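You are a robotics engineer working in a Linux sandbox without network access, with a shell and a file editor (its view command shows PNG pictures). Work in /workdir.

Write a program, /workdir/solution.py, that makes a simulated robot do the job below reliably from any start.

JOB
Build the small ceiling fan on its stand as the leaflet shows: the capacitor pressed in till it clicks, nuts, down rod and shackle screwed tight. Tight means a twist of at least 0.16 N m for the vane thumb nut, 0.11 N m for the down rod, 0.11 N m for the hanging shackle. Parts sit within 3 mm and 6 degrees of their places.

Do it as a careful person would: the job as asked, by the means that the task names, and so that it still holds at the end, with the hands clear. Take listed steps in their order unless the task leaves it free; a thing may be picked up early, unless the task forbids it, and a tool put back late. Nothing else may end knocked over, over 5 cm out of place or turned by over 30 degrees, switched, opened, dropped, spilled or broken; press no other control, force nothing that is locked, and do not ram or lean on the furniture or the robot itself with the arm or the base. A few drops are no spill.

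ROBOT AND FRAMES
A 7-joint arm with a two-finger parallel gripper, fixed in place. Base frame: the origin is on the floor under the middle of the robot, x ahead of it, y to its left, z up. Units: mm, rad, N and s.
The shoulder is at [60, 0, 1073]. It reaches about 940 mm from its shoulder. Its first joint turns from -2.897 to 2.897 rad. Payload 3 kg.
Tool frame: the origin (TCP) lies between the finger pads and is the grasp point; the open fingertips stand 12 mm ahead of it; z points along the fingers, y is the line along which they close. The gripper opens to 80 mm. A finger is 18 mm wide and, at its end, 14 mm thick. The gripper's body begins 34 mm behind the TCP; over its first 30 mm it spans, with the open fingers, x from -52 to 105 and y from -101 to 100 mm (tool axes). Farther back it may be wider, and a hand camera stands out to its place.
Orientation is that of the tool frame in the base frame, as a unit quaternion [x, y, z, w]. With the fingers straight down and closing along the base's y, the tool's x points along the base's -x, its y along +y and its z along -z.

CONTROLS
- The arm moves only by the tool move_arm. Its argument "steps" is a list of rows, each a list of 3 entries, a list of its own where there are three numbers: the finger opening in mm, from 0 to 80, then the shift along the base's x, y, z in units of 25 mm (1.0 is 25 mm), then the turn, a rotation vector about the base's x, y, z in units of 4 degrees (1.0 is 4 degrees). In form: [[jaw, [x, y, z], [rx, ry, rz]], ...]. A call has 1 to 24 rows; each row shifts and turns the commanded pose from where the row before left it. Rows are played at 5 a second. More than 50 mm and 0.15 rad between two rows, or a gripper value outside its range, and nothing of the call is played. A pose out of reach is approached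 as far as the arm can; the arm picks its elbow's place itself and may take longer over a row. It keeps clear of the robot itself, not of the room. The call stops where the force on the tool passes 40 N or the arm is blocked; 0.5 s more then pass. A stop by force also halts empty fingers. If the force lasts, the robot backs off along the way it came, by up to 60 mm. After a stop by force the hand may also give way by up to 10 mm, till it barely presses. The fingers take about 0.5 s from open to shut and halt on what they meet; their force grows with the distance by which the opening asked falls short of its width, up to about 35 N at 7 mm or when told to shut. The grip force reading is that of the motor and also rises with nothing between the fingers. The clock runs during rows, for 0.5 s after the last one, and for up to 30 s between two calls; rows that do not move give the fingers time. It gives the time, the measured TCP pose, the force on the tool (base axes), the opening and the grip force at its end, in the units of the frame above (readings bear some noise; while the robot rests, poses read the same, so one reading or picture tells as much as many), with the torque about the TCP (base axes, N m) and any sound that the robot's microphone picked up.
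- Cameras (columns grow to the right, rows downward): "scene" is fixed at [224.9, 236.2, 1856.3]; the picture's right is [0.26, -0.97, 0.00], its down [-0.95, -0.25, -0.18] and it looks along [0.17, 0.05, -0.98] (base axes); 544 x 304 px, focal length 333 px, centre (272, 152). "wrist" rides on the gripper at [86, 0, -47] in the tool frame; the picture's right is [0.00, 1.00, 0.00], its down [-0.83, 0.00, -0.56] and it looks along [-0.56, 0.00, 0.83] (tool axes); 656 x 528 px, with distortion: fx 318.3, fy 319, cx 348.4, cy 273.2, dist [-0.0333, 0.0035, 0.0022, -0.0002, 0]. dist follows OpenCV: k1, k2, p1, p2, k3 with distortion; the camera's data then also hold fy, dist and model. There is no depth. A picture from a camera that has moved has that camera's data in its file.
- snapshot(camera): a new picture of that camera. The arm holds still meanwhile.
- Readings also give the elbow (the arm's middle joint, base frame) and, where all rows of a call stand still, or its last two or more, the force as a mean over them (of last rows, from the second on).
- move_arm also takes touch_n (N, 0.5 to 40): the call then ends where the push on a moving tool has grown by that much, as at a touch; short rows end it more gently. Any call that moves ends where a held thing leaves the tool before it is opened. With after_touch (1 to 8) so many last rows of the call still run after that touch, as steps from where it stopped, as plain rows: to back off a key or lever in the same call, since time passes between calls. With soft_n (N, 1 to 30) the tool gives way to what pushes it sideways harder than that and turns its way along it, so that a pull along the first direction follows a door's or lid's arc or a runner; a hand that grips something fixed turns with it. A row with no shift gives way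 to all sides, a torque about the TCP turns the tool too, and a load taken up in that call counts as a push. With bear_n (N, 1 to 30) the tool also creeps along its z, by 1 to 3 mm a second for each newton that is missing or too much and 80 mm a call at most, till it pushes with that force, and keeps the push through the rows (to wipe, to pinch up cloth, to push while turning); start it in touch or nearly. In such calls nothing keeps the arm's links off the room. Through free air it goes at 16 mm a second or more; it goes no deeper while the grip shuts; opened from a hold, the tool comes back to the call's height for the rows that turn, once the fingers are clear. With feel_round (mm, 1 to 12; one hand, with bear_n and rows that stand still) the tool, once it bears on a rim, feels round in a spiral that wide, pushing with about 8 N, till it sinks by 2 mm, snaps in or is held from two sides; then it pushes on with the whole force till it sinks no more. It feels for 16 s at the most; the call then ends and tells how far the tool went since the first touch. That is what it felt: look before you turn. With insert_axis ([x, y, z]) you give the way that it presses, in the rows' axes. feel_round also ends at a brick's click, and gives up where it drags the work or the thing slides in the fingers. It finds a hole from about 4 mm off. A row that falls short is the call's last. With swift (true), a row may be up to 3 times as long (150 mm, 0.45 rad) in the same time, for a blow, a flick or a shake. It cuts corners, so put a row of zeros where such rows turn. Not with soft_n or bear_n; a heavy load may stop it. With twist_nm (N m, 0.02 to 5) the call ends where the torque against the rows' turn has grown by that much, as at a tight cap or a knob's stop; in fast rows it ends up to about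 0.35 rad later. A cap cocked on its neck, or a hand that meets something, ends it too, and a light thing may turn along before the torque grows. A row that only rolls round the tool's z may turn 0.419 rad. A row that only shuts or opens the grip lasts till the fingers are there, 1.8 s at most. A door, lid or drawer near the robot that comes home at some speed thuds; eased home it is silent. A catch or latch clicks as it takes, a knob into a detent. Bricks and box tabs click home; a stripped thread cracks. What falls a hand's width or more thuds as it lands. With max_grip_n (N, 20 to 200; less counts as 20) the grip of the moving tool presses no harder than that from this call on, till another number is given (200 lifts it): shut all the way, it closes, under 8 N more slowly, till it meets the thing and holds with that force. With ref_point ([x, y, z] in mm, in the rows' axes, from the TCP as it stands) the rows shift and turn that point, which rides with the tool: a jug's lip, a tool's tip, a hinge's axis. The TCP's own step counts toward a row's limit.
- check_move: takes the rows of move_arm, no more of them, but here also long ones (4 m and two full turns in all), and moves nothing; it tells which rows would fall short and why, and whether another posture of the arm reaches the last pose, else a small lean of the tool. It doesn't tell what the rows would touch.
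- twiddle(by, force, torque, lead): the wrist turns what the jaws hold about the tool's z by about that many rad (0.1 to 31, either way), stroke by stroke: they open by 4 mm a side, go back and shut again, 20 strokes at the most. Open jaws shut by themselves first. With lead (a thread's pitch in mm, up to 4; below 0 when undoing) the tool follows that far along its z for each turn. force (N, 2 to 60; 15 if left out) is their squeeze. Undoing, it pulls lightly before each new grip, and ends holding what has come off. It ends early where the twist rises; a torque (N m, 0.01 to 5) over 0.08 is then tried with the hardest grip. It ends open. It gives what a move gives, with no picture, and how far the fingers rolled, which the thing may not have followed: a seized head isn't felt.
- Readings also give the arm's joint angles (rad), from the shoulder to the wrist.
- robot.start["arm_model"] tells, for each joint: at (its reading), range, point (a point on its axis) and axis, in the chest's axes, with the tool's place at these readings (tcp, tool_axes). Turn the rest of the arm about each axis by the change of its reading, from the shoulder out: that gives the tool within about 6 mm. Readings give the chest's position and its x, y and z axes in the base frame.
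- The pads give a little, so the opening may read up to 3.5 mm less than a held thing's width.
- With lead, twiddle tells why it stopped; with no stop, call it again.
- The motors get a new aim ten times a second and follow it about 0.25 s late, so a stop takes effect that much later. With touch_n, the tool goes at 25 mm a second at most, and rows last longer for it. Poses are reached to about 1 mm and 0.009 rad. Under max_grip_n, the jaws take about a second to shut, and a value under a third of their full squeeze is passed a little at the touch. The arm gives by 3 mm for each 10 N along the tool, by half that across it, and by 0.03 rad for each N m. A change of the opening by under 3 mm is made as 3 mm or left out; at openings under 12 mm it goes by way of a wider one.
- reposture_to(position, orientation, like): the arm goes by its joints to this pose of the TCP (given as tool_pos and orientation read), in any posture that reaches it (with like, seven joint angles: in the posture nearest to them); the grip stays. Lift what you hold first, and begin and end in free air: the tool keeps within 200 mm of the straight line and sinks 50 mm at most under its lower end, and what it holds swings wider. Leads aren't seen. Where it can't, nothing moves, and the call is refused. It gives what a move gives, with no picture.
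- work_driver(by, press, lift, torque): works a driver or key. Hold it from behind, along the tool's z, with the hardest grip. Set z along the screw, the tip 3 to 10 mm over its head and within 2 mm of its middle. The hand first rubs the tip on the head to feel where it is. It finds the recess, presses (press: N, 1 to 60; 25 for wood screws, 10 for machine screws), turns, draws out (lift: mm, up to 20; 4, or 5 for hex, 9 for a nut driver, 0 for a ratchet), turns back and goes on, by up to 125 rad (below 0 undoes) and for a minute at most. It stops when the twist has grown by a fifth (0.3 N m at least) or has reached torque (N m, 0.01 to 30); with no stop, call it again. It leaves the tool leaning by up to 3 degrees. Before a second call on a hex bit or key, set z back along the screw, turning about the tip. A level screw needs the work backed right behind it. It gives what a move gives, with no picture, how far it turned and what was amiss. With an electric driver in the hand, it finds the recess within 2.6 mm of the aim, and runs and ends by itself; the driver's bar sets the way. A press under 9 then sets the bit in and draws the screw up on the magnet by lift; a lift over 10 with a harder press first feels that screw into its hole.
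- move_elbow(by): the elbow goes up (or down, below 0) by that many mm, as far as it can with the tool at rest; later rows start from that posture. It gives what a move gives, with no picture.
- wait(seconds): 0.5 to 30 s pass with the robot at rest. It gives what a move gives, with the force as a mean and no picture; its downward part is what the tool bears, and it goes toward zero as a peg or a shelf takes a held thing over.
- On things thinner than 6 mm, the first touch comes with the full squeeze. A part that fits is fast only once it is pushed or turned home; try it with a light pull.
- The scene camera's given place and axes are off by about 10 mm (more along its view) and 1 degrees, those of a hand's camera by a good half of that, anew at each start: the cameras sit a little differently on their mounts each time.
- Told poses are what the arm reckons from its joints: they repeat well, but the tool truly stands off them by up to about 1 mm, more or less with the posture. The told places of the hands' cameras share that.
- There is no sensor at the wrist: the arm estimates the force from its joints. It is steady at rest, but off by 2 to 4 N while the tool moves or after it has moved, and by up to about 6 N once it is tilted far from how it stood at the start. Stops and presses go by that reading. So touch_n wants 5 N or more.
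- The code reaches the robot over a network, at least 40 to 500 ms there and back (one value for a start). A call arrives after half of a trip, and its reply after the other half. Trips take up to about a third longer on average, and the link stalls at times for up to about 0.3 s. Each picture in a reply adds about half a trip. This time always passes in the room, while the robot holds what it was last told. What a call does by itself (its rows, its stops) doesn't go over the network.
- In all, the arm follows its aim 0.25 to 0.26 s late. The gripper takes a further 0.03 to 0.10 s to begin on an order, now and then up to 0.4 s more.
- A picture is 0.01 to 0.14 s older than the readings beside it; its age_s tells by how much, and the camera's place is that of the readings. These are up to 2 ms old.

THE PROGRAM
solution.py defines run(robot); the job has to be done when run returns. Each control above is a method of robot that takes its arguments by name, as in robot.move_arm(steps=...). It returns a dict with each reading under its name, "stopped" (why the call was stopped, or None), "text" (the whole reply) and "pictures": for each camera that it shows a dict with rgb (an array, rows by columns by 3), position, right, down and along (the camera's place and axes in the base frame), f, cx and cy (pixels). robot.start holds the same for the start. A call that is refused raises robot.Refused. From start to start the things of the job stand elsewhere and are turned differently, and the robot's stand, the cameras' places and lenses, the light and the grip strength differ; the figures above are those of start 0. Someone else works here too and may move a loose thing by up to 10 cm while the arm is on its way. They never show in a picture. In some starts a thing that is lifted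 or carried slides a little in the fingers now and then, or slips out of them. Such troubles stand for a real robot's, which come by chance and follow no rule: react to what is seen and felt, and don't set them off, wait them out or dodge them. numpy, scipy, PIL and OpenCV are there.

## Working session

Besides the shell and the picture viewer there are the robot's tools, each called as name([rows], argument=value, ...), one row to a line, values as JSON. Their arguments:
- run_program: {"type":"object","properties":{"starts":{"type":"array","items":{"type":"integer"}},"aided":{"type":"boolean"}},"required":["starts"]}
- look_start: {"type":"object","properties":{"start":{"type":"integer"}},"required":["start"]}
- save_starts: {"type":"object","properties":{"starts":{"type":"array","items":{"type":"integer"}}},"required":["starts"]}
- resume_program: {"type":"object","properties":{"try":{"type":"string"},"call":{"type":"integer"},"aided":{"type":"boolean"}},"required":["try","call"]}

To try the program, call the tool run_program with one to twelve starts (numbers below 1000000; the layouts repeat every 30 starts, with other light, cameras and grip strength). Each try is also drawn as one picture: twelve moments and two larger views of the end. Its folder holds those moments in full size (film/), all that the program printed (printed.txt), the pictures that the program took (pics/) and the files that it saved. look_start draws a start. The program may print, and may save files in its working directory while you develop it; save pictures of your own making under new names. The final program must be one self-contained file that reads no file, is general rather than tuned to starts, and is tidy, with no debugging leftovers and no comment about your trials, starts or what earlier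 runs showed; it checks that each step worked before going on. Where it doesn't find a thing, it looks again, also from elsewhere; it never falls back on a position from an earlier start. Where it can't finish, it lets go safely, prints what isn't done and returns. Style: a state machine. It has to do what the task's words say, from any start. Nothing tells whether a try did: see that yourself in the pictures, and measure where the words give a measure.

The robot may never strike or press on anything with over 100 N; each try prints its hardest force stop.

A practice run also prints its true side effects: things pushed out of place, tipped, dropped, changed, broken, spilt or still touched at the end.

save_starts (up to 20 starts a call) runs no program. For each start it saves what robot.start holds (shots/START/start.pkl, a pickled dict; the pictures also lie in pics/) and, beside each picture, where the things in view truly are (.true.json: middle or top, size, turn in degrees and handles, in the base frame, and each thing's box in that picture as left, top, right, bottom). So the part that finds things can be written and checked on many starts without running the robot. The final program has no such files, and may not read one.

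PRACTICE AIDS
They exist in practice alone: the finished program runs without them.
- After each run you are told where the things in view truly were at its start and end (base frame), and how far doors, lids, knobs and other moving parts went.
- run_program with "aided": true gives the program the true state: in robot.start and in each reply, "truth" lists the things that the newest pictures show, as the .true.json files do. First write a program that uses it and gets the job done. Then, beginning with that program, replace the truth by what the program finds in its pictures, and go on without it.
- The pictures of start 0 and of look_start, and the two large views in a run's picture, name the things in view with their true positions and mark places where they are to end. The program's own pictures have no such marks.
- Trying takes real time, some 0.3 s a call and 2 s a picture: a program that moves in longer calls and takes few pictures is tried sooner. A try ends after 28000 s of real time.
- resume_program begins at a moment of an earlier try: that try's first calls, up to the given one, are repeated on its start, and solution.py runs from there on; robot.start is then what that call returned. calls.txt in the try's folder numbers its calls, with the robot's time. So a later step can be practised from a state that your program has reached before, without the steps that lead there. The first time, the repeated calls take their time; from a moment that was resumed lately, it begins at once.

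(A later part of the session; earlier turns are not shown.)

run_program(starts=[12,27,11,13,14,15], aided=true)

```text
start 12: the program ran to its end; ended at 128 s after 37 calls; force stops 0; side effects: none; picture: runs/014_start12/film.png
truly, at the start (base frame, mm): fan motor middle [483.0, 384.0, 785.0], turned -45.0 degrees; fan vane middle [122.0, 610.0, 766.0], turned 45.0 degrees; fan vane middle [181.0, 550.0, 766.0], turned 45.0 degrees; fan vane middle [241.0, 489.0, 766.0], turned 45.0 degrees; motor canopy middle [701.0, 161.0, 782.0], turned 90.0 degrees; rod sleeve middle [587.0, 71.0, 763.0], turned -22.0 degrees; ceiling canopy middle [639.0, -4.0, 772.0], turned -45.0 degrees; vane thumb nut middle [494.0, 136.0, 751.0], turned 142.0 degrees; vane thumb nut middle [475.0, 73.0, 751.0], turned -88.0 degrees; vane thumb nut middle [612.0, 223.0, 755.0], turned 20.0 degrees; capacitor middle [519.0, 59.0, 758.0], turned 77.0 degrees; down rod middle [759.0, 95.0, 832.0], turned -45.0 degrees; hanging shackle middle [823.0, 95.0, 758.0], turned 176.0 degrees; parts board middle [639.0, 95.0, 750.0], turned -45.0 degrees
truly, at the end (base frame, mm): fan motor middle [483.0, 384.0, 785.0], turned -45.0 degrees; fan vane middle [122.0, 610.0, 766.0], turned 45.0 degrees; fan vane middle [181.0, 550.0, 766.0], turned 45.0 degrees; fan vane middle [241.0, 489.0, 766.0], turned 45.0 degrees; motor canopy middle [701.0, 161.0, 782.0], turned 90.0 degrees; rod sleeve middle [587.0, 71.0, 763.0], turned -22.0 degrees; ceiling canopy middle [639.0, -4.0, 772.0], turned -45.0 degrees; vane thumb nut middle [494.0, 136.0, 751.0], turned 142.0 degrees; vane thumb nut middle [475.0, 73.0, 751.0], turned -88.0 degrees; vane thumb nut middle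 [612.0, 223.0, 755.0], turned 20.0 degrees; capacitor middle [519.0, 59.0, 758.0], turned 77.0 degrees; down rod middle [759.0, 95.0, 832.0], turned -45.0 degrees; hanging shackle middle [823.0, 95.0, 758.0], turned 176.0 degrees; parts board middle [179.0, 548.0, 750.0], turned -45.0 degrees; shower cap pack middle [45.0, 660.0, 749.0], turned -51.0 degrees; sewing kit middle [130.0, 745.0, 748.0], turned -40.0 degrees
truly, parts that move: cream welcome box right inner wall turns from 90 (shut) to 0 (open) degrees: 0 at the start, 0 to 0 on the way, 0 at the end

start 27: the program ran to its end; ended at 133 s after 39 calls; force stops 0; side effects: none; picture: runs/014_start27/film.png
truly, at the start (base frame, mm): fan motor middle [525.0, 424.0, 785.0], turned -47.0 degrees; fan vane middle [171.0, 638.0, 766.0], turned 45.0 degrees; fan vane middle [231.0, 578.0, 766.0], turned 45.0 degrees; fan vane middle [291.0, 518.0, 766.0], turned 45.0 degrees; motor canopy middle [732.0, 271.0, 780.0], turned -141.0 degrees; rod sleeve middle [635.0, 156.0, 763.0], turned 77.0 degrees; ceiling canopy middle [659.0, 4.0, 772.0], turned -152.0 degrees; vane thumb nut middle [560.0, 115.0, 755.0], turned -17.0 degrees; vane thumb nut middle [704.0, 173.0, 755.0], turned -59.0 degrees; vane thumb nut middle [627.0, 214.0, 755.0], turned -45.0 degrees; capacitor middle [609.0, 78.0, 758.0], turned 84.0 degrees; down rod middle [800.0, 126.0, 832.0], turned -45.0 degrees; hanging shackle middle [759.0, 51.0, 761.0], turned -95.0 degrees; parts board middle [680.0, 126.0, 750.0], turned -45.0 degrees
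truly, at the end (base frame, mm): fan motor middle [525.0, 424.0, 785.0], turned -47.0 degrees; fan vane middle [171.0, 638.0, 766.0], turned 45.0 degrees; fan vane middle [231.0, 578.0, 766.0], turned 45.0 degrees; fan vane middle [291.0, 518.0, 766.0], turned 45.0 degrees; motor canopy middle [732.0, 271.0, 780.0], turned -141.0 degrees; rod sleeve middle [635.0, 156.0, 763.0], turned 77.0 degrees; ceiling canopy middle [659.0, 4.0, 772.0], turned -152.0 degrees; vane thumb nut middle [560.0, 115.0, 755.0], turned -17.0 degrees; vane thumb nut middle [704.0, 173.0, 755.0], turned -59.0 degrees; vane thumb nut middle [627.0, 214.0, 755.0], turned -45.0 degrees; capacitor middle [609.0, 78.0, 758.0], turned 84.0 degrees; down rod middle [800.0, 126.0, 832.0], turned -45.0 degrees; hanging shackle middle [759.0, 51.0, 761.0], turned -95.0 degrees; parts board middle [229.0, 576.0, 750.0], turned -45.0 degrees; shower cap pack middle [81.0, 696.0, 749.0], turned -51.0 degrees; sewing kit middle [165.0, 781.0, 748.0], turned -40.0 degrees
truly, parts that move: cream welcome box right inner wall turns from 90 (shut) to 0 (open) degrees: 0 at the start, 0 to 0 on the way, 0 at the end

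start 11: the program ran to its end; ended at 125 s after 37 calls; force stops 0; side effects: none; picture: runs/014_start11/film.png
truly, at the start (base frame, mm): fan motor middle [589.0, 490.0, 785.0], turned -45.0 degrees; fan vane middle [231.0, 709.0, 766.0], turned 42.0 degrees; fan vane middle [288.0, 647.0, 766.0], turned 42.0 degrees; fan vane middle [346.0, 584.0, 766.0], turned 42.0 degrees; motor canopy middle [788.0, 260.0, 782.0], turned -45.0 degrees; rod sleeve middle [672.0, 245.0, 763.0], turned -177.0 degrees; ceiling canopy middle [728.0, 62.0, 772.0], turned 130.0 degrees; vane thumb nut middle [766.0, 165.0, 755.0], turned 167.0 degrees; vane thumb nut middle [621.0, 136.0, 749.0], turned -65.0 degrees; vane thumb nut middle [798.0, 387.0, 747.0], turned 148.0 degrees; capacitor middle [725.0, 200.0, 758.0], turned -22.0 degrees; down rod middle [866.0, 201.0, 832.0], turned -45.0 degrees; hanging shackle middle [694.0, 151.0, 761.0], turned -44.0 degrees
truly, at the end (base frame, mm): fan motor middle [589.0, 490.0, 785.0], turned -45.0 degrees; fan vane middle [231.0, 709.0, 766.0], turned 42.0 degrees; fan vane middle [288.0, 647.0, 766.0], turned 42.0 degrees; fan vane middle [346.0, 584.0, 766.0], turned 42.0 degrees; motor canopy middle [788.0, 260.0, 782.0], turned -45.0 degrees; rod sleeve middle [672.0, 245.0, 763.0], turned -177.0 degrees; ceiling canopy middle [728.0, 62.0, 772.0], turned 130.0 degrees; vane thumb nut middle [766.0, 165.0, 755.0], turned 167.0 degrees; vane thumb nut middle [621.0, 136.0, 749.0], turned -65.0 degrees; vane thumb nut middle [798.0, 387.0, 747.0], turned 148.0 degrees; capacitor middle [725.0, 200.0, 758.0], turned -22.0 degrees; down rod middle [866.0, 201.0, 832.0], turned -45.0 degrees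; hanging shackle middle [694.0, 151.0, 761.0], turned -44.0 degrees; parts board middle [286.0, 645.0, 750.0], turned -48.0 degrees; shower cap pack middle [151.0, 767.0, 749.0], turned -51.0 degrees; sewing kit middle [236.0, 851.0, 748.0], turned -40.0 degrees

start 13: the program ran to its end; ended at 121 s after 35 calls; force stops 0; side effects: none; picture: runs/014_start13/film.png
truly, at the start (base frame, mm): fan motor middle [589.0, 420.0, 785.0], turned -45.0 degrees; fan vane middle [222.0, 628.0, 766.0], turned 44.0 degrees; fan vane middle [282.0, 567.0, 766.0], turned 44.0 degrees; fan vane middle [341.0, 506.0, 766.0], turned 44.0 degrees; motor canopy middle [788.0, 198.0, 782.0], turned -43.0 degrees; rod sleeve middle [726.0, 140.0, 763.0], turned -72.0 degrees; ceiling canopy middle [812.0, -31.0, 767.0], turned -110.0 degrees; vane thumb nut middle [611.0, 165.0, 755.0], turned 55.0 degrees; vane thumb nut middle [665.0, 78.0, 755.0], turned -57.0 degrees; vane thumb nut middle [751.0, 269.0, 755.0], turned -84.0 degrees; capacitor middle [706.0, 57.0, 758.0], turned -150.0 degrees; down rod middle [868.0, 141.0, 832.0], turned -43.0 degrees; hanging shackle middle [835.0, 105.0, 761.0], turned -22.0 degrees; parts board middle [747.0, 138.0, 750.0], turned -43.0 degrees
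truly, at the end (base frame, mm): fan motor middle [589.0, 420.0, 785.0], turned -45.0 degrees; fan vane middle [222.0, 628.0, 766.0], turned 44.0 degrees; fan vane middle [282.0, 567.0, 766.0], turned 44.0 degrees; fan vane middle [341.0, 506.0, 766.0], turned 44.0 degrees; motor canopy middle [788.0, 198.0, 782.0], turned -43.0 degrees; rod sleeve middle [726.0, 140.0, 763.0], turned -72.0 degrees; ceiling canopy middle [812.0, -31.0, 767.0], turned -110.0 degrees; vane thumb nut middle [611.0, 165.0, 755.0], turned 55.0 degrees; vane thumb nut middle [665.0, 78.0, 755.0], turned -57.0 degrees; vane thumb nut middle [751.0, 269.0, 755.0], turned -84.0 degrees; capacitor middle [706.0, 57.0, 758.0], turned -150.0 degrees; down rod middle [868.0, 141.0, 832.0], turned -43.0 degrees; hanging shackle middle [835.0, 105.0, 761.0], turned -22.0 degrees; parts board middle [279.0, 565.0, 750.0], turned -46.0 degrees; shower cap pack middle [151.0, 696.0, 749.0], turned -51.0 degrees; sewing kit middle [236.0, 781.0, 748.0], turned -40.0 degrees

start 14: the program ran to its end; ended at 129 s after 37 calls; force stops 0; side effects: none; picture: runs/014_start14/film.png
truly, at the start (base frame, mm): fan motor middle [377.0, 632.0, 785.0], turned -45.0 degrees; fan vane middle [28.0, 842.0, 766.0], turned 45.0 degrees; fan vane middle [87.0, 782.0, 766.0], turned 45.0 degrees; fan vane middle [147.0, 721.0, 766.0], turned 45.0 degrees; motor canopy middle [570.0, 417.0, 782.0], turned 138.0 degrees; rod sleeve middle [468.0, 325.0, 763.0], turned 134.0 degrees; ceiling canopy middle [517.0, 194.0, 772.0], turned 5.0 degrees; vane thumb nut middle [600.0, 310.0, 755.0], turned 110.0 degrees; vane thumb nut middle [412.0, 351.0, 755.0], turned -19.0 degrees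; vane thumb nut middle [472.0, 408.0, 755.0], turned -71.0 degrees; capacitor middle [524.0, 325.0, 758.0], turned 154.0 degrees; down rod middle [653.0, 342.0, 832.0], turned -45.0 degrees; hanging shackle middle [697.0, 377.0, 758.0], turned -47.0 degrees
truly, at the end (base frame, mm): fan motor middle [377.0, 632.0, 785.0], turned -45.0 degrees; fan vane middle [28.0, 842.0, 766.0], turned 45.0 degrees; fan vane middle [87.0, 782.0, 766.0], turned 45.0 degrees; fan vane middle [147.0, 721.0, 766.0], turned 45.0 degrees; motor canopy middle [570.0, 417.0, 782.0], turned 138.0 degrees; rod sleeve middle [468.0, 325.0, 763.0], turned 134.0 degrees; ceiling canopy middle [517.0, 194.0, 772.0], turned 5.0 degrees; vane thumb nut middle [600.0, 310.0, 755.0], turned 110.0 degrees; vane thumb nut middle [412.0, 351.0, 755.0], turned -19.0 degrees; vane thumb nut middle [472.0, 408.0, 755.0], turned -71.0 degrees; capacitor middle [524.0, 325.0, 758.0], turned 154.0 degrees; down rod middle [653.0, 342.0, 832.0], turned -45.0 degrees; hanging shackle middle [697.0, 377.0, 758.0], turned -47.0 degrees; parts board middle [85.0, 780.0, 750.0], turned -45.0 degrees; shower cap pack middle [-61.0, 908.0, 749.0], turned -51.0 degrees; sewing kit middle [24.0, 993.0, 748.0], turned -40.0 degrees

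start 15: the program ran to its end; ended at 127 s after 35 calls; force stops 0; side effects: none; picture: runs/014_start15/film.png
truly, at the start (base frame, mm): fan motor middle [537.0, 427.0, 785.0], turned 54.0 degrees; fan vane middle [195.0, 667.0, 766.0], turned 48.0 degrees; fan vane middle [258.0, 610.0, 766.0], turned 48.0 degrees; fan vane middle [321.0, 552.0, 766.0], turned 48.0 degrees; motor canopy middle [774.0, 207.0, 782.0], turned 139.0 degrees; rod sleeve middle [664.0, 169.0, 763.0], turned -45.0 degrees; ceiling canopy middle [801.0, 36.0, 767.0], turned 46.0 degrees; vane thumb nut middle [585.0, 101.0, 749.0], turned 72.0 degrees; vane thumb nut middle [713.0, 269.0, 755.0], turned 69.0 degrees; vane thumb nut middle [657.0, 254.0, 755.0], turned -45.0 degrees; capacitor middle [868.0, 54.0, 750.0], turned -67.0 degrees; down rod middle [830.0, 165.0, 832.0], turned -45.0 degrees; hanging shackle middle [629.0, 137.0, 761.0], turned -105.0 degrees; parts board middle [256.0, 607.0, 750.0], turned -42.0 degrees; shower cap pack middle [116.0, 731.0, 749.0], turned -51.0 degrees
truly, at the end (base frame, mm): fan motor middle [537.0, 427.0, 785.0], turned 54.0 degrees; fan vane middle [195.0, 667.0, 766.0], turned 48.0 degrees; fan vane middle [258.0, 610.0, 766.0], turned 48.0 degrees; fan vane middle [321.0, 552.0, 766.0], turned 48.0 degrees; motor canopy middle [774.0, 207.0, 782.0], turned 139.0 degrees; rod sleeve middle [664.0, 169.0, 763.0], turned -45.0 degrees; ceiling canopy middle [801.0, 36.0, 767.0], turned 46.0 degrees; vane thumb nut middle [585.0, 101.0, 749.0], turned 72.0 degrees; vane thumb nut middle [713.0, 269.0, 755.0], turned 69.0 degrees; vane thumb nut middle [657.0, 254.0, 755.0], turned -45.0 degrees;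 capacitor middle [868.0, 54.0, 750.0], turned -67.0 degrees; down rod middle [830.0, 165.0, 832.0], turned -45.0 degrees; hanging shackle middle [629.0, 137.0, 761.0], turned -105.0 degrees; parts board middle [256.0, 607.0, 750.0], turned -42.0 degrees; shower cap pack middle [116.0, 731.0, 749.0], turned -51.0 degrees; sewing kit middle [201.0, 816.0, 748.0], turned -40.0 degrees
```

```bash
cd /workdir; ls; wc -l src/*.py; ls runs | tail -30; cat build.py
```

```text
build.py
dev
explib.py
mont.py
pics
runs
shots
solution.py
src
start0
survey.py
survey.txt
view
   18 src/00_head.py
  104 src/10_geometry.py
  152 src/20_shapes.py
   64 src/30_catalogue.py
  100 src/35_kinds.py
  231 src/40_vision.py
  144 src/50_arm.py
   84 src/60_world.py
  168 src/70_scene.py
  162 src/80_planner.py
  137 src/85_eyes.py
 1364 total
002_start1
004_start0
005_start0
006_start0
007_start0
008_start0
009_start0
010_start0
011_start0
012_start28
012_start3
013_start0
013_start1
013_start10
013_start2
013_start4
013_start5
013_start6
013_start7
013_start8
013_start9
014_start11
014_start12
014_start13
014_start14
014_start15
014_start27
import glob,sys
src=''.join(open(f).read() for f in sorted(glob.glob('/workdir/src/[0-9]*.py')))
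open('/workdir/dev/fan.py','w').write(src)
extra=''.join('\n'+open(f).read() for f in sys.argv[1:])
open('/workdir/solution.py','w').write(src.rstrip('\n')+'\n'+extra)
```

```bash
cd /workdir; cat src/00_head.py src/10_geometry.py src/20_shapes.py src/30_catalogue.py src/35_kinds.py
```

```text
"""Build the small ceiling fan on its stand, in the order of the leaflet.

Every thing is known by its shape. It is found by laying that shape over the edges in the
wrist camera's pictures, and measured again before it is gripped and while it is held.
Grips and paths are chosen against a height map of all that has been seen. A state machine
(class Job) takes each part through fetching, fitting, tightening and checking.

Lengths are in mm and angles in rad; a pose is a 4 x 4 matrix in the base frame.
"""
import dataclasses
import enum
import functools
import itertools

import cv2
import numpy as np
from scipy.spatial.transform import Rotation

# ---------------------------------------------------------------------------- geometry

X, Y, Z = np.eye(3)
DEG = np.pi / 180
inverse = np.linalg.inv


def length(v):
    return np.linalg.norm(v, axis=-1)


def unit(v):
    v = np.asarray(v, float)
    return v / np.maximum(length(v), 1e-9)[..., None]


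def turn(vector):
    """The rotation matrix of a rotation vector (or of each of many)."""
    vector = np.asarray(vector, float)
    return Rotation.from_rotvec(vector.reshape(-1, 3)).as_matrix().reshape(vector.shape + (3,))


def turn_vector(axes):
    return Rotation.from_matrix(axes).as_rotvec()


def about(axis, angle):
    return turn(np.multiply.outer(angle, axis))


def heading(angle):
    return np.stack([np.cos(angle), np.sin(angle), np.zeros_like(angle)], -1)


def bearing(v):
    return np.arctan2(v[..., 1], v[..., 0])


def wrap(angle, middle=0.0):
    return (angle - middle + np.pi) % (2 * np.pi) - np.pi + middle


def circle(count):
    return np.arange(count) * 2 * np.pi / count


def sphere(count):
    """Evenly spread unit vectors, from straight up to straight down."""
    z = np.linspace(1, -1, count)
    return heading(np.arange(count) * 2.39996) * np.sqrt(1 - z * z)[:, None] + np.outer(z, Z)


def swing(start, end):
    """The rotation vector that takes one direction to another by the shortest way."""
    axis = np.cross(start, end)
    angle = np.arctan2(length(axis), np.sum(start * end, -1))
    return unit(axis + 1e-7 * X) * angle[..., None]


def stood(direction):
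    """Axes with z along the direction and a level y."""
    return about(Z, bearing(direction)) @ about(Y, np.arccos(np.clip(direction[..., 2], -1, 1)))


def pose(position=(0, 0, 0), axes=np.eye(3)):
    position, axes = np.asarray(position, float), np.asarray(axes, float)
    out = np.zeros(np.broadcast_shapes(position.shape[:-1], axes.shape[:-2]) + (4, 4))
    out[..., :3, :3], out[..., :3, 3], out[..., 3, 3] = axes, position, 1
    return out


def turns(count):
    return pose(axes=about(Z, circle(count)))


def place(frame, points):
    """Points of a frame (or of each of many) in the axes that the frame is given in."""
    moved = points @ np.swapaxes(frame[..., :3, :3], -1, -2)
    return moved + (frame[..., :3, 3] if frame.ndim == 2 else frame[..., None, :3, 3])


def raised(frame, by):
    return pose(np.multiply.outer(by, Z)) @ frame


def tilt(frame):
    return np.arccos(np.clip(frame[..., 2, 2], -1, 1))


def levelled(frame):
    return pose(frame[:3, 3], turn(swing(frame[:3, 2], Z)) @ frame[:3, :3])


def grid(*ranges):
    return np.stack(np.meshgrid(*ranges, indexing="ij"), -1).reshape(-1, len(ranges))


def steps_along(start, end, spacing):
    """The middles of equal pieces of a line, and the length of a piece."""
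    span = length(end - start)
    count = max(1, int(np.ceil(span / spacing)))
    return start + np.outer((np.arange(count) + 0.5) / count, end - start), span / count


# ------------------------------------------------------------------------------ shapes

class Solid:
    """A body made from a flat outline. Its edges are points, each with a short piece of line."""

    CELL = 0.2

    def __init__(self, outline, filled, low, high, frame):
        self.outline, self.frame = np.array(outline, float), pose() if frame is None else frame
        self.middle = (np.array(low) + high) / 2
        self.radius = length(np.subtract(high, low)) / 2
        self.corner = filled.min(0) - 1
        mask = np.zeros(((filled.max(0) + 1 - self.corner) / self.CELL).astype(int)[::-1], np.uint8)
        cv2.fillPoly(mask, [np.round((filled - self.corner) / self.CELL).astype(np.int32)], 1)
        self.mask = cv2.erode(mask, np.ones((5, 5), np.uint8)).astype(bool)

    def within_outline(self, u, v):
        column = ((u - self.corner[0]) / self.CELL + 0.5).astype(int).clip(0, self.mask.shape[1] - 1)
        row = ((v - self.corner[1]) / self.CELL + 0.5).astype(int).clip(0, self.mask.shape[0] - 1)
        return self.mask[row, column]

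    def sides(self):
        return zip(self.outline, np.roll(self.outline, -1, 0))

    def hides(self, points, eye):
        """Which of the points lie behind this body, seen from the eye."""
        rays = unit(eye - points)
        nearest = np.sum((self.middle - points) * rays, 1)
        half = np.sqrt(np.maximum(self.radius ** 2 - length(self.middle - points) ** 2 + nearest ** 2, 0))
        enter, leave = np.maximum(nearest - half, 0.3), np.minimum(nearest + half, length(eye - points))
        hidden = leave > enter
        if hidden.any():
            depth = enter[hidden, None] + np.outer((leave - enter)[hidden], np.linspace(0, 1, 48) ** 1.5)
            hidden[hidden] = self.contains(points[hidden, None] + depth[..., None] * rays[hidden, None]).any(1)
        return hidden


class Lathe(Solid):
    """An outline of (radius, height) pairs, listed up the outside and spun about z."""

    def __init__(self, outline, frame=None, creases=True):
        filled, self.creases = np.array(outline, float), creases
        (_, bottom), (radius, top) = filled.min(0), filled.max(0)
        filled[filled[:, 0] == 0, 0] = -2
        super().__init__(outline, filled, (-radius, 0, bottom), (radius, 0, top), frame)

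    def contains(self, points):
        return self.within_outline(np.hypot(points[..., 0], points[..., 1]), points[..., 2])

    def edges(self, eye, spacing):
        for start, end in self.sides():
            if start[0] > 0 and self.creases:
                angles = circle(max(10, int(2 * np.pi * start[0] / spacing)))
                yield (start[0] * heading(angles) + start[1] * Z,
                       heading(angles + np.pi / 2) * start[0] * angles[1])
            widen, rise = end - start
            if rise > 0 and start[0] > 0:
                grazing = (start[0] + widen * (eye[2] - start[1]) / rise) / max(length(eye[:2]), 1e-6)
                for side in (-1, 1) if abs(grazing) < 1 else ():
                    out = heading(bearing(eye) + side * np.arccos(grazing))
                    yield line_edge(start[0] * out + start[1] * Z, end[0] * out + end[1] * Z, spacing)

    def surface(self, spacing):
        for start, end in self.sides():
            if start[0] > 0 or end[0] > 0:
                for radius, height in [start, *steps_along(start, end, spacing)[0]]:
                    yield radius * heading(circle(int(2 * np.pi * radius / spacing) + 1)) + height * Z


class Prism(Solid):
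    """An outline in x and y, drawn out along z."""

    def __init__(self, outline, bottom, top, frame=None):
        filled = np.array(outline, float)
        super().__init__(outline, filled, (*filled.min(0), bottom), (*filled.max(0), top), frame)
        self.levels = (bottom, top)

    def contains(self, points):
        return (self.within_outline(points[..., 0], points[..., 1])
                & (points[..., 2] > self.levels[0] + 0.25) & (points[..., 2] < self.levels[1] - 0.25))

    def edges(self, eye, spacing):
        for start, end in self.sides():
            for level in self.levels:
                yield line_edge(np.r_[start, level], np.r_[end, level], spacing)
            if len(self.outline) == 4:
                yield line_edge(np.r_[start, self.levels[0]], np.r_[start, self.levels[1]], spacing)

    def surface(self, spacing):
        rim = np.vstack([[start, *steps_along(start, end, spacing)[0]] for start, end in self.sides()])
        face = grid(*(np.arange(low, high, spacing) for low, high in zip(rim.min(0), rim.max(0))))
        face = face[self.within_outline(*face.T)]
        for level in np.linspace(*self.levels, int(np.ptp(self.levels) / spacing) + 2):
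            yield np.c_[rim, np.full(len(rim), level)]
        for level in self.levels:
            yield np.c_[face, np.full(len(face), level)]


def line_edge(start, end, spacing):
    points, piece = steps_along(start, end, spacing)
    return points, np.tile(unit(end - start) * piece, (len(points), 1))


def block(x, y, z, frame=None):
    return Prism([(x[0], y[0]), (x[1], y[0]), (x[1], y[1]), (x[0], y[1])], *z, frame)


def peg(radius, bottom, top, frame=None):
    return Lathe([(0, bottom), (radius, bottom), (radius, top), (0, top)], frame)


class Shape:
    """A rigid thing as a union of solids. `spacing` is the distance between its edge points."""

    def __init__(self, solids, spacing=2.0):
        self.solids, self.spacing = solids, spacing

    def hides(self, points, eye):
        hidden = np.zeros(len(points), bool)
        for solid in self.solids:
            back = inverse(solid.frame)
            hidden[~hidden] = solid.hides(place(back, points[~hidden]), place(back, eye))
        return hidden

    def contains(self, points):
        return np.any([solid.contains(place(inverse(solid.frame), points)) for solid in self.solids], 0)

    def edges(self, eye):
        """The edges and outlines that show from the eye: points and their pieces of line."""
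        points, pieces = [], []
        for solid in self.solids:
            for at, along in solid.edges(place(inverse(solid.frame), eye), self.spacing):
                points.append(place(solid.frame, at))
                pieces.append(along @ solid.frame[:3, :3].T)
        points, pieces = np.vstack(points), np.vstack(pieces)
        seen = ~self.hides(points, eye)
        return points[seen], pieces[seen]

    @functools.cache
    def surface(self, spacing):
        return np.vstack([place(solid.frame, np.vstack(list(solid.surface(spacing)))) for solid in self.solids])

    def middle(self):
        points = self.surface(4.0)
        return (points.min(0) + points.max(0)) / 2

    def radius(self):
        return length(self.surface(4.0) - self.middle).max()


# ------------------------------------------------------------------ the things' shapes
# The z of a part points up when the part is fitted. The motor's origin is the middle of its
# top, with x toward the capacitor's socket; a vane's origin is the same point.

TABLE = 740.0
BOARD_TOP = TABLE + 8
VANE_RESTS = TABLE + 19.5
MOTOR_TOP = TABLE + 72
ARMS = pose(axes=about(Z, np.array([180, 60, -60]) * DEG))
PIN_AT, STUD_AT, SOCKET_AT = 55.0, 76.0, 25.0


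def rounded(x, y, radius, start, end):
    return [(x + radius * np.cos(a), y + radius * np.sin(a)) for a in np.linspace(start, end, 4) * DEG]


MOTOR_BODY = Lathe([(0, -52), (68, -52), (88, -38), (93, -24.2), (93, -19.3), (93, -3), (90, 0), (0, 0)])
MOTOR = Shape(
    [MOTOR_BODY, peg(5.8, 0, 15.5), Lathe([(10.3, 0), (12.7, 0), (12.7, 7.4), (10.3, 7.4)], pose(SOCKET_AT * X))]
    + [solid for arm in ARMS for solid in (
        peg(2.45, 0, 10, arm @ pose(PIN_AT * X)), peg(2.95, 0, 17.5, arm @ pose(STUD_AT * X)),
        block((161, 175), (-13.8, 13.8), (-60, -0.8), arm), block((50, 180), (-20, 20), (-72, -60), arm))],
    spacing=5.0)
MOTOR_TOP_FACE = Shape([peg(90, -1, 0)])
BOARD = Shape([block((-125, 125), (-125, 125), (-8, 0))], spacing=8.0)
BOARD_PEG = Shape([peg(7, 0, 12)])
LEAFLET = Shape([block((5, 302), (-210, 210), (-1, 0), pose(axes=about(Y, -60.5 * DEG)))], spacing=8.0)
VANE = Shape([
    block((46.2, 200), (-11, 11), (0, 6)),
    Lathe([(2.95, 5.9), (3.0, 5.9), (3.0, 6), (2.95, 6)], pose(PIN_AT * X)),
    Lathe([(3.55, 5.9), (3.6, 5.9), (3.6, 6), (3.55, 6)], pose(STUD_AT * X)),
    Prism(rounded(117.7, -16.5, 7.7, 180, 270) + rounded(240, -8, 20, 270, 360)
          + rounded(240, 8, 20, 0, 90) + rounded(117.7, 16.5, 7.7, 90, 180),
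          -2.5, 0, pose(8.5 * Z, about(X, 7.2 * DEG)))], spacing=4.0)
NUT = Shape([Lathe([(2.9, 0), (7, 0), (7, 4), (12.3, 4), (12.3, 14), (2.9, 14)])])
CAPACITOR = Shape([Lathe([(0, 0), (8.6, 0), (9.85, 1.2), (9.85, 36), (0, 36)])])
ROD = Shape([Lathe([(0, 0), (8.8, 0), (8.8, 150), (5.2, 154), (5.2, 169), (0, 169)])], spacing=3.0)
MOTOR_CANOPY = Shape([Lathe([(40, 0), (43.7, 0), (43.7, 40), (16, 54), (16, 68), (9.35, 68), (9.35, 52), (40, 37)])],
                     spacing=4.0)
SLEEVE = Shape([Lathe([(9.7, 0), (14, 0), (14, 30), (9.7, 30)])])
CEILING_CANOPY = Shape([Lathe([(9.8, 0), (15, 0), (15, 10), (38.7, 27), (38.7, 48), (34.6, 48), (34.6, 29),
                               (9.8, 12)])], spacing=4.0)
SHACKLE = Shape([
    Lathe([(5.9, 0), (11.9, 0), (11.9, 16), (5.9, 16)]), block((-12.5, 12.5), (-14.8, 14.8), (16, 19.5)),
    block((-12.5, 12.5), (-14.8, -12.3), (19.5, 50)), block((-12.5, 12.5), (12.3, 14.8), (19.5, 50)),
    Lathe([(0, -12), (10.9, -12), (10.9, -7.9), (7.6, -2.9), (7.6, 2.9), (10.9, 7.9), (10.9, 12), (0, 12)],
          pose(36 * Z, about(X, np.pi / 2)), creases=False)], spacing=2.5)

# The hand, in the tool frame.
CAMERA_MOUNT = pose((86, 0, -47), turn(turn_vector(np.array([[0, -0.8271, -0.5621], [1, 0, 0], [0, -0.5621, 0.8271]]))))
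HAND = Shape([
    block((-23, 23), (-101, 101), (-50, -34)), block((-32, 32), (-101, 101), (-100, -48)),
    block((-52, -31), (-35, 35), (-85, -41)), block((30, 76), (-20, 20), (-100, -62)),
    block((74, 108), (-22, 22), (-85, -46)), block((-88, 40), (-30, 30), (-145, -105)), peg(46, -190, -100)])


@functools.cache
def fingers(opening, grown=0.0):
    outline = np.array([(-grown, 12 + grown), (-grown, -6), (14 - grown, -34), (38 + grown, -34),
                        (14.5 + grown, -5), (14.5 + grown, 12 + grown)]) + (opening / 2, 0)
    across = np.array([[0, 0, 1], [1, 0, 0], [0, 1, 0]])
    return Shape([Prism(outline, -9 - grown, 9 + grown, pose(axes=about(Z, side) @ across)) for side in (0, np.pi)])


# ------------------------------------------------------------------- the kinds of parts

@dataclasses.dataclass(frozen=True, eq=False)
class Hold:
    """A place where the pads take a part, in the part's frame.

    They close along y, turned about z by one of the `spins`. The fingers point down the part's z,
    or lean from that by an angle within `leans`. A hold on a `wall` has one finger inside the part.
    """

    centre: tuple
    width: float
    spins: tuple = (0,)
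    leans: tuple = (-140, 140)
    wall: bool = False

    @property
    def opening(self):
        return self.width + 9


@dataclasses.dataclass(frozen=True, eq=False)
class Kind:
    """A kind of part: how it looks and may lie, where it is held, and how it is fitted.

    The colour at its `core` points lies within `tints`. It is the same after a turn about z by a
    `symmetry`th of a circle. `seats` are its places in the motor's frame. Its `mouth` meets the top of
    its `carrier` at `entry` over its seat and goes freely down to `rest`. `thread` is the pitch, the
    torque to tighten it with and the TCP's height on it for turning.
    """

    name: str
    shape: Shape
    core: np.ndarray
    tints: tuple
    attitudes: np.ndarray
    holds: tuple
    seats: np.ndarray
    carrier: Shape
    entry: float
    rest: float = 0.0
    mouth: tuple = (0, 0, 0)
    thread: tuple = None
    snaps: bool = False
    slides: bool = False
    symmetry: int = 24
    least_score: float = 0.55

    @property
    def round(self):
        return self.symmetry > 2


def ring(radius, *heights):
    return np.vstack([radius * heading(circle(10)) + height * Z for height in heights])


def on_axis(height):
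    return pose([height * Z])


WOOD = ((0.05, 0.12, -9), (2, 9, 9))
RED_BROWN = ((0.2, 0.1, -9), (2, 9, 9))
BROWN = ((0.4, 0.6, -9), (2, 9, 9))
YELLOW = ((-0.1, 1.3, -9), (0.5, 9, 9))
BLACK = ((-9, -9, -9), (9, 9, -2.1))
WHITE = ((-0.09, -0.15, -0.9), (0.09, 0.15, 9))
GREY = ((-0.12, -0.15, -1.8), (0.15, 0.45, 9))
STEEL = ((-0.35, -0.3, -9), (0.3, 0.8, 9))

FLAT = about(Z, circle(120))
ANY_WAY = stood(np.vstack([sphere(170), heading(circle(24))]))
UP_OR_FLAT = stood(np.vstack([Z, heading(circle(120))]))
ANY_WAY_AND_SPIN = (ANY_WAY[:, None] @ about(Z, circle(6) / 2)).reshape(-1, 3, 3)

VANES = Kind("vane", VANE, grid(np.arange(150.0, 240, 15), [-12.0, 12.0], [8.5]), RED_BROWN, FLAT,
             (Hold((100, 0, 7), 22, (0, 180), (-44, 44)), Hold((66, 0, 8), 22, (0, 180), (-44, 44))),
             ARMS, MOTOR, entry=17.5, mouth=(STUD_AT, 0, 0), symmetry=1, least_score=0.6)
NUTS = Kind("thumb nut", NUT, ring(8, 9, 13), STEEL, ANY_WAY, (Hold((0, 0, 9), 24.6),),
            ARMS @ pose((STUD_AT, 0, 6)), MOTOR, entry=11.5, rest=6, thread=(1.0, 0.24, 17), least_score=0.58)
CAPACITORS = Kind("capacitor", CAPACITOR, ring(4, 10, 26), YELLOW, ANY_WAY, (Hold((0, 0, 27), 19.7),),
                  pose([SOCKET_AT * X]), MOTOR, entry=7.4, rest=7, snaps=True)
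RODS = Kind("down rod", ROD, ring(3, 30, 75, 120), GREY, UP_OR_FLAT, (Hold((0, 0, 141), 17.6),),
            on_axis(0), MOTOR, entry=15.5, rest=10, thread=(1.5, 0.17, 147), least_score=0.5)
MOTOR_CANOPIES = Kind("motor canopy", MOTOR_CANOPY, ring(28, 25, 42), WHITE, ANY_WAY,
                      (Hold((0, 0, 63), 32), Hold((0, 41.8, 4), 3.7, (0, 180), (140, 220), wall=True)),
                      on_axis(0), ROD, entry=117, slides=True)
SLEEVES = Kind("sleeve", SLEEVE, ring(11, 10, 22), YELLOW, ANY_WAY, (Hold((0, 0, 24), 28),),
               on_axis(68), ROD, entry=101, slides=True)
CEILING_CANOPIES = Kind("ceiling canopy", CEILING_CANOPY, ring(25, 25, 38), BROWN, ANY_WAY,
                        (Hold((0, 36.6, 43), 4.1, (0, 180), (-40, 40), wall=True),
                         Hold((0, 0, 4), 30, leans=(120, 240))),
                        on_axis(98), ROD, entry=71, slides=True)
SHACKLES = Kind("shackle", SHACKLE, ring(4, 34, 38), BLACK, ANY_WAY_AND_SPIN,
                (Hold((0, 0, 37), 29.6), Hold((0, 0, 21), 25, spins=(90,))),
                on_axis(154), ROD, entry=15, rest=10, thread=(1.5, 0.17, 44), symmetry=2, least_score=0.5)
LEAFLET_ORDER = (VANES, NUTS, CAPACITORS, RODS, MOTOR_CANOPIES, SLEEVES, CEILING_CANOPIES, SHACKLES)
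EASIEST_SEEN_FIRST = (VANES, MOTOR_CANOPIES, CEILING_CANOPIES, RODS, SLEEVES, CAPACITORS, SHACKLES, NUTS)
```

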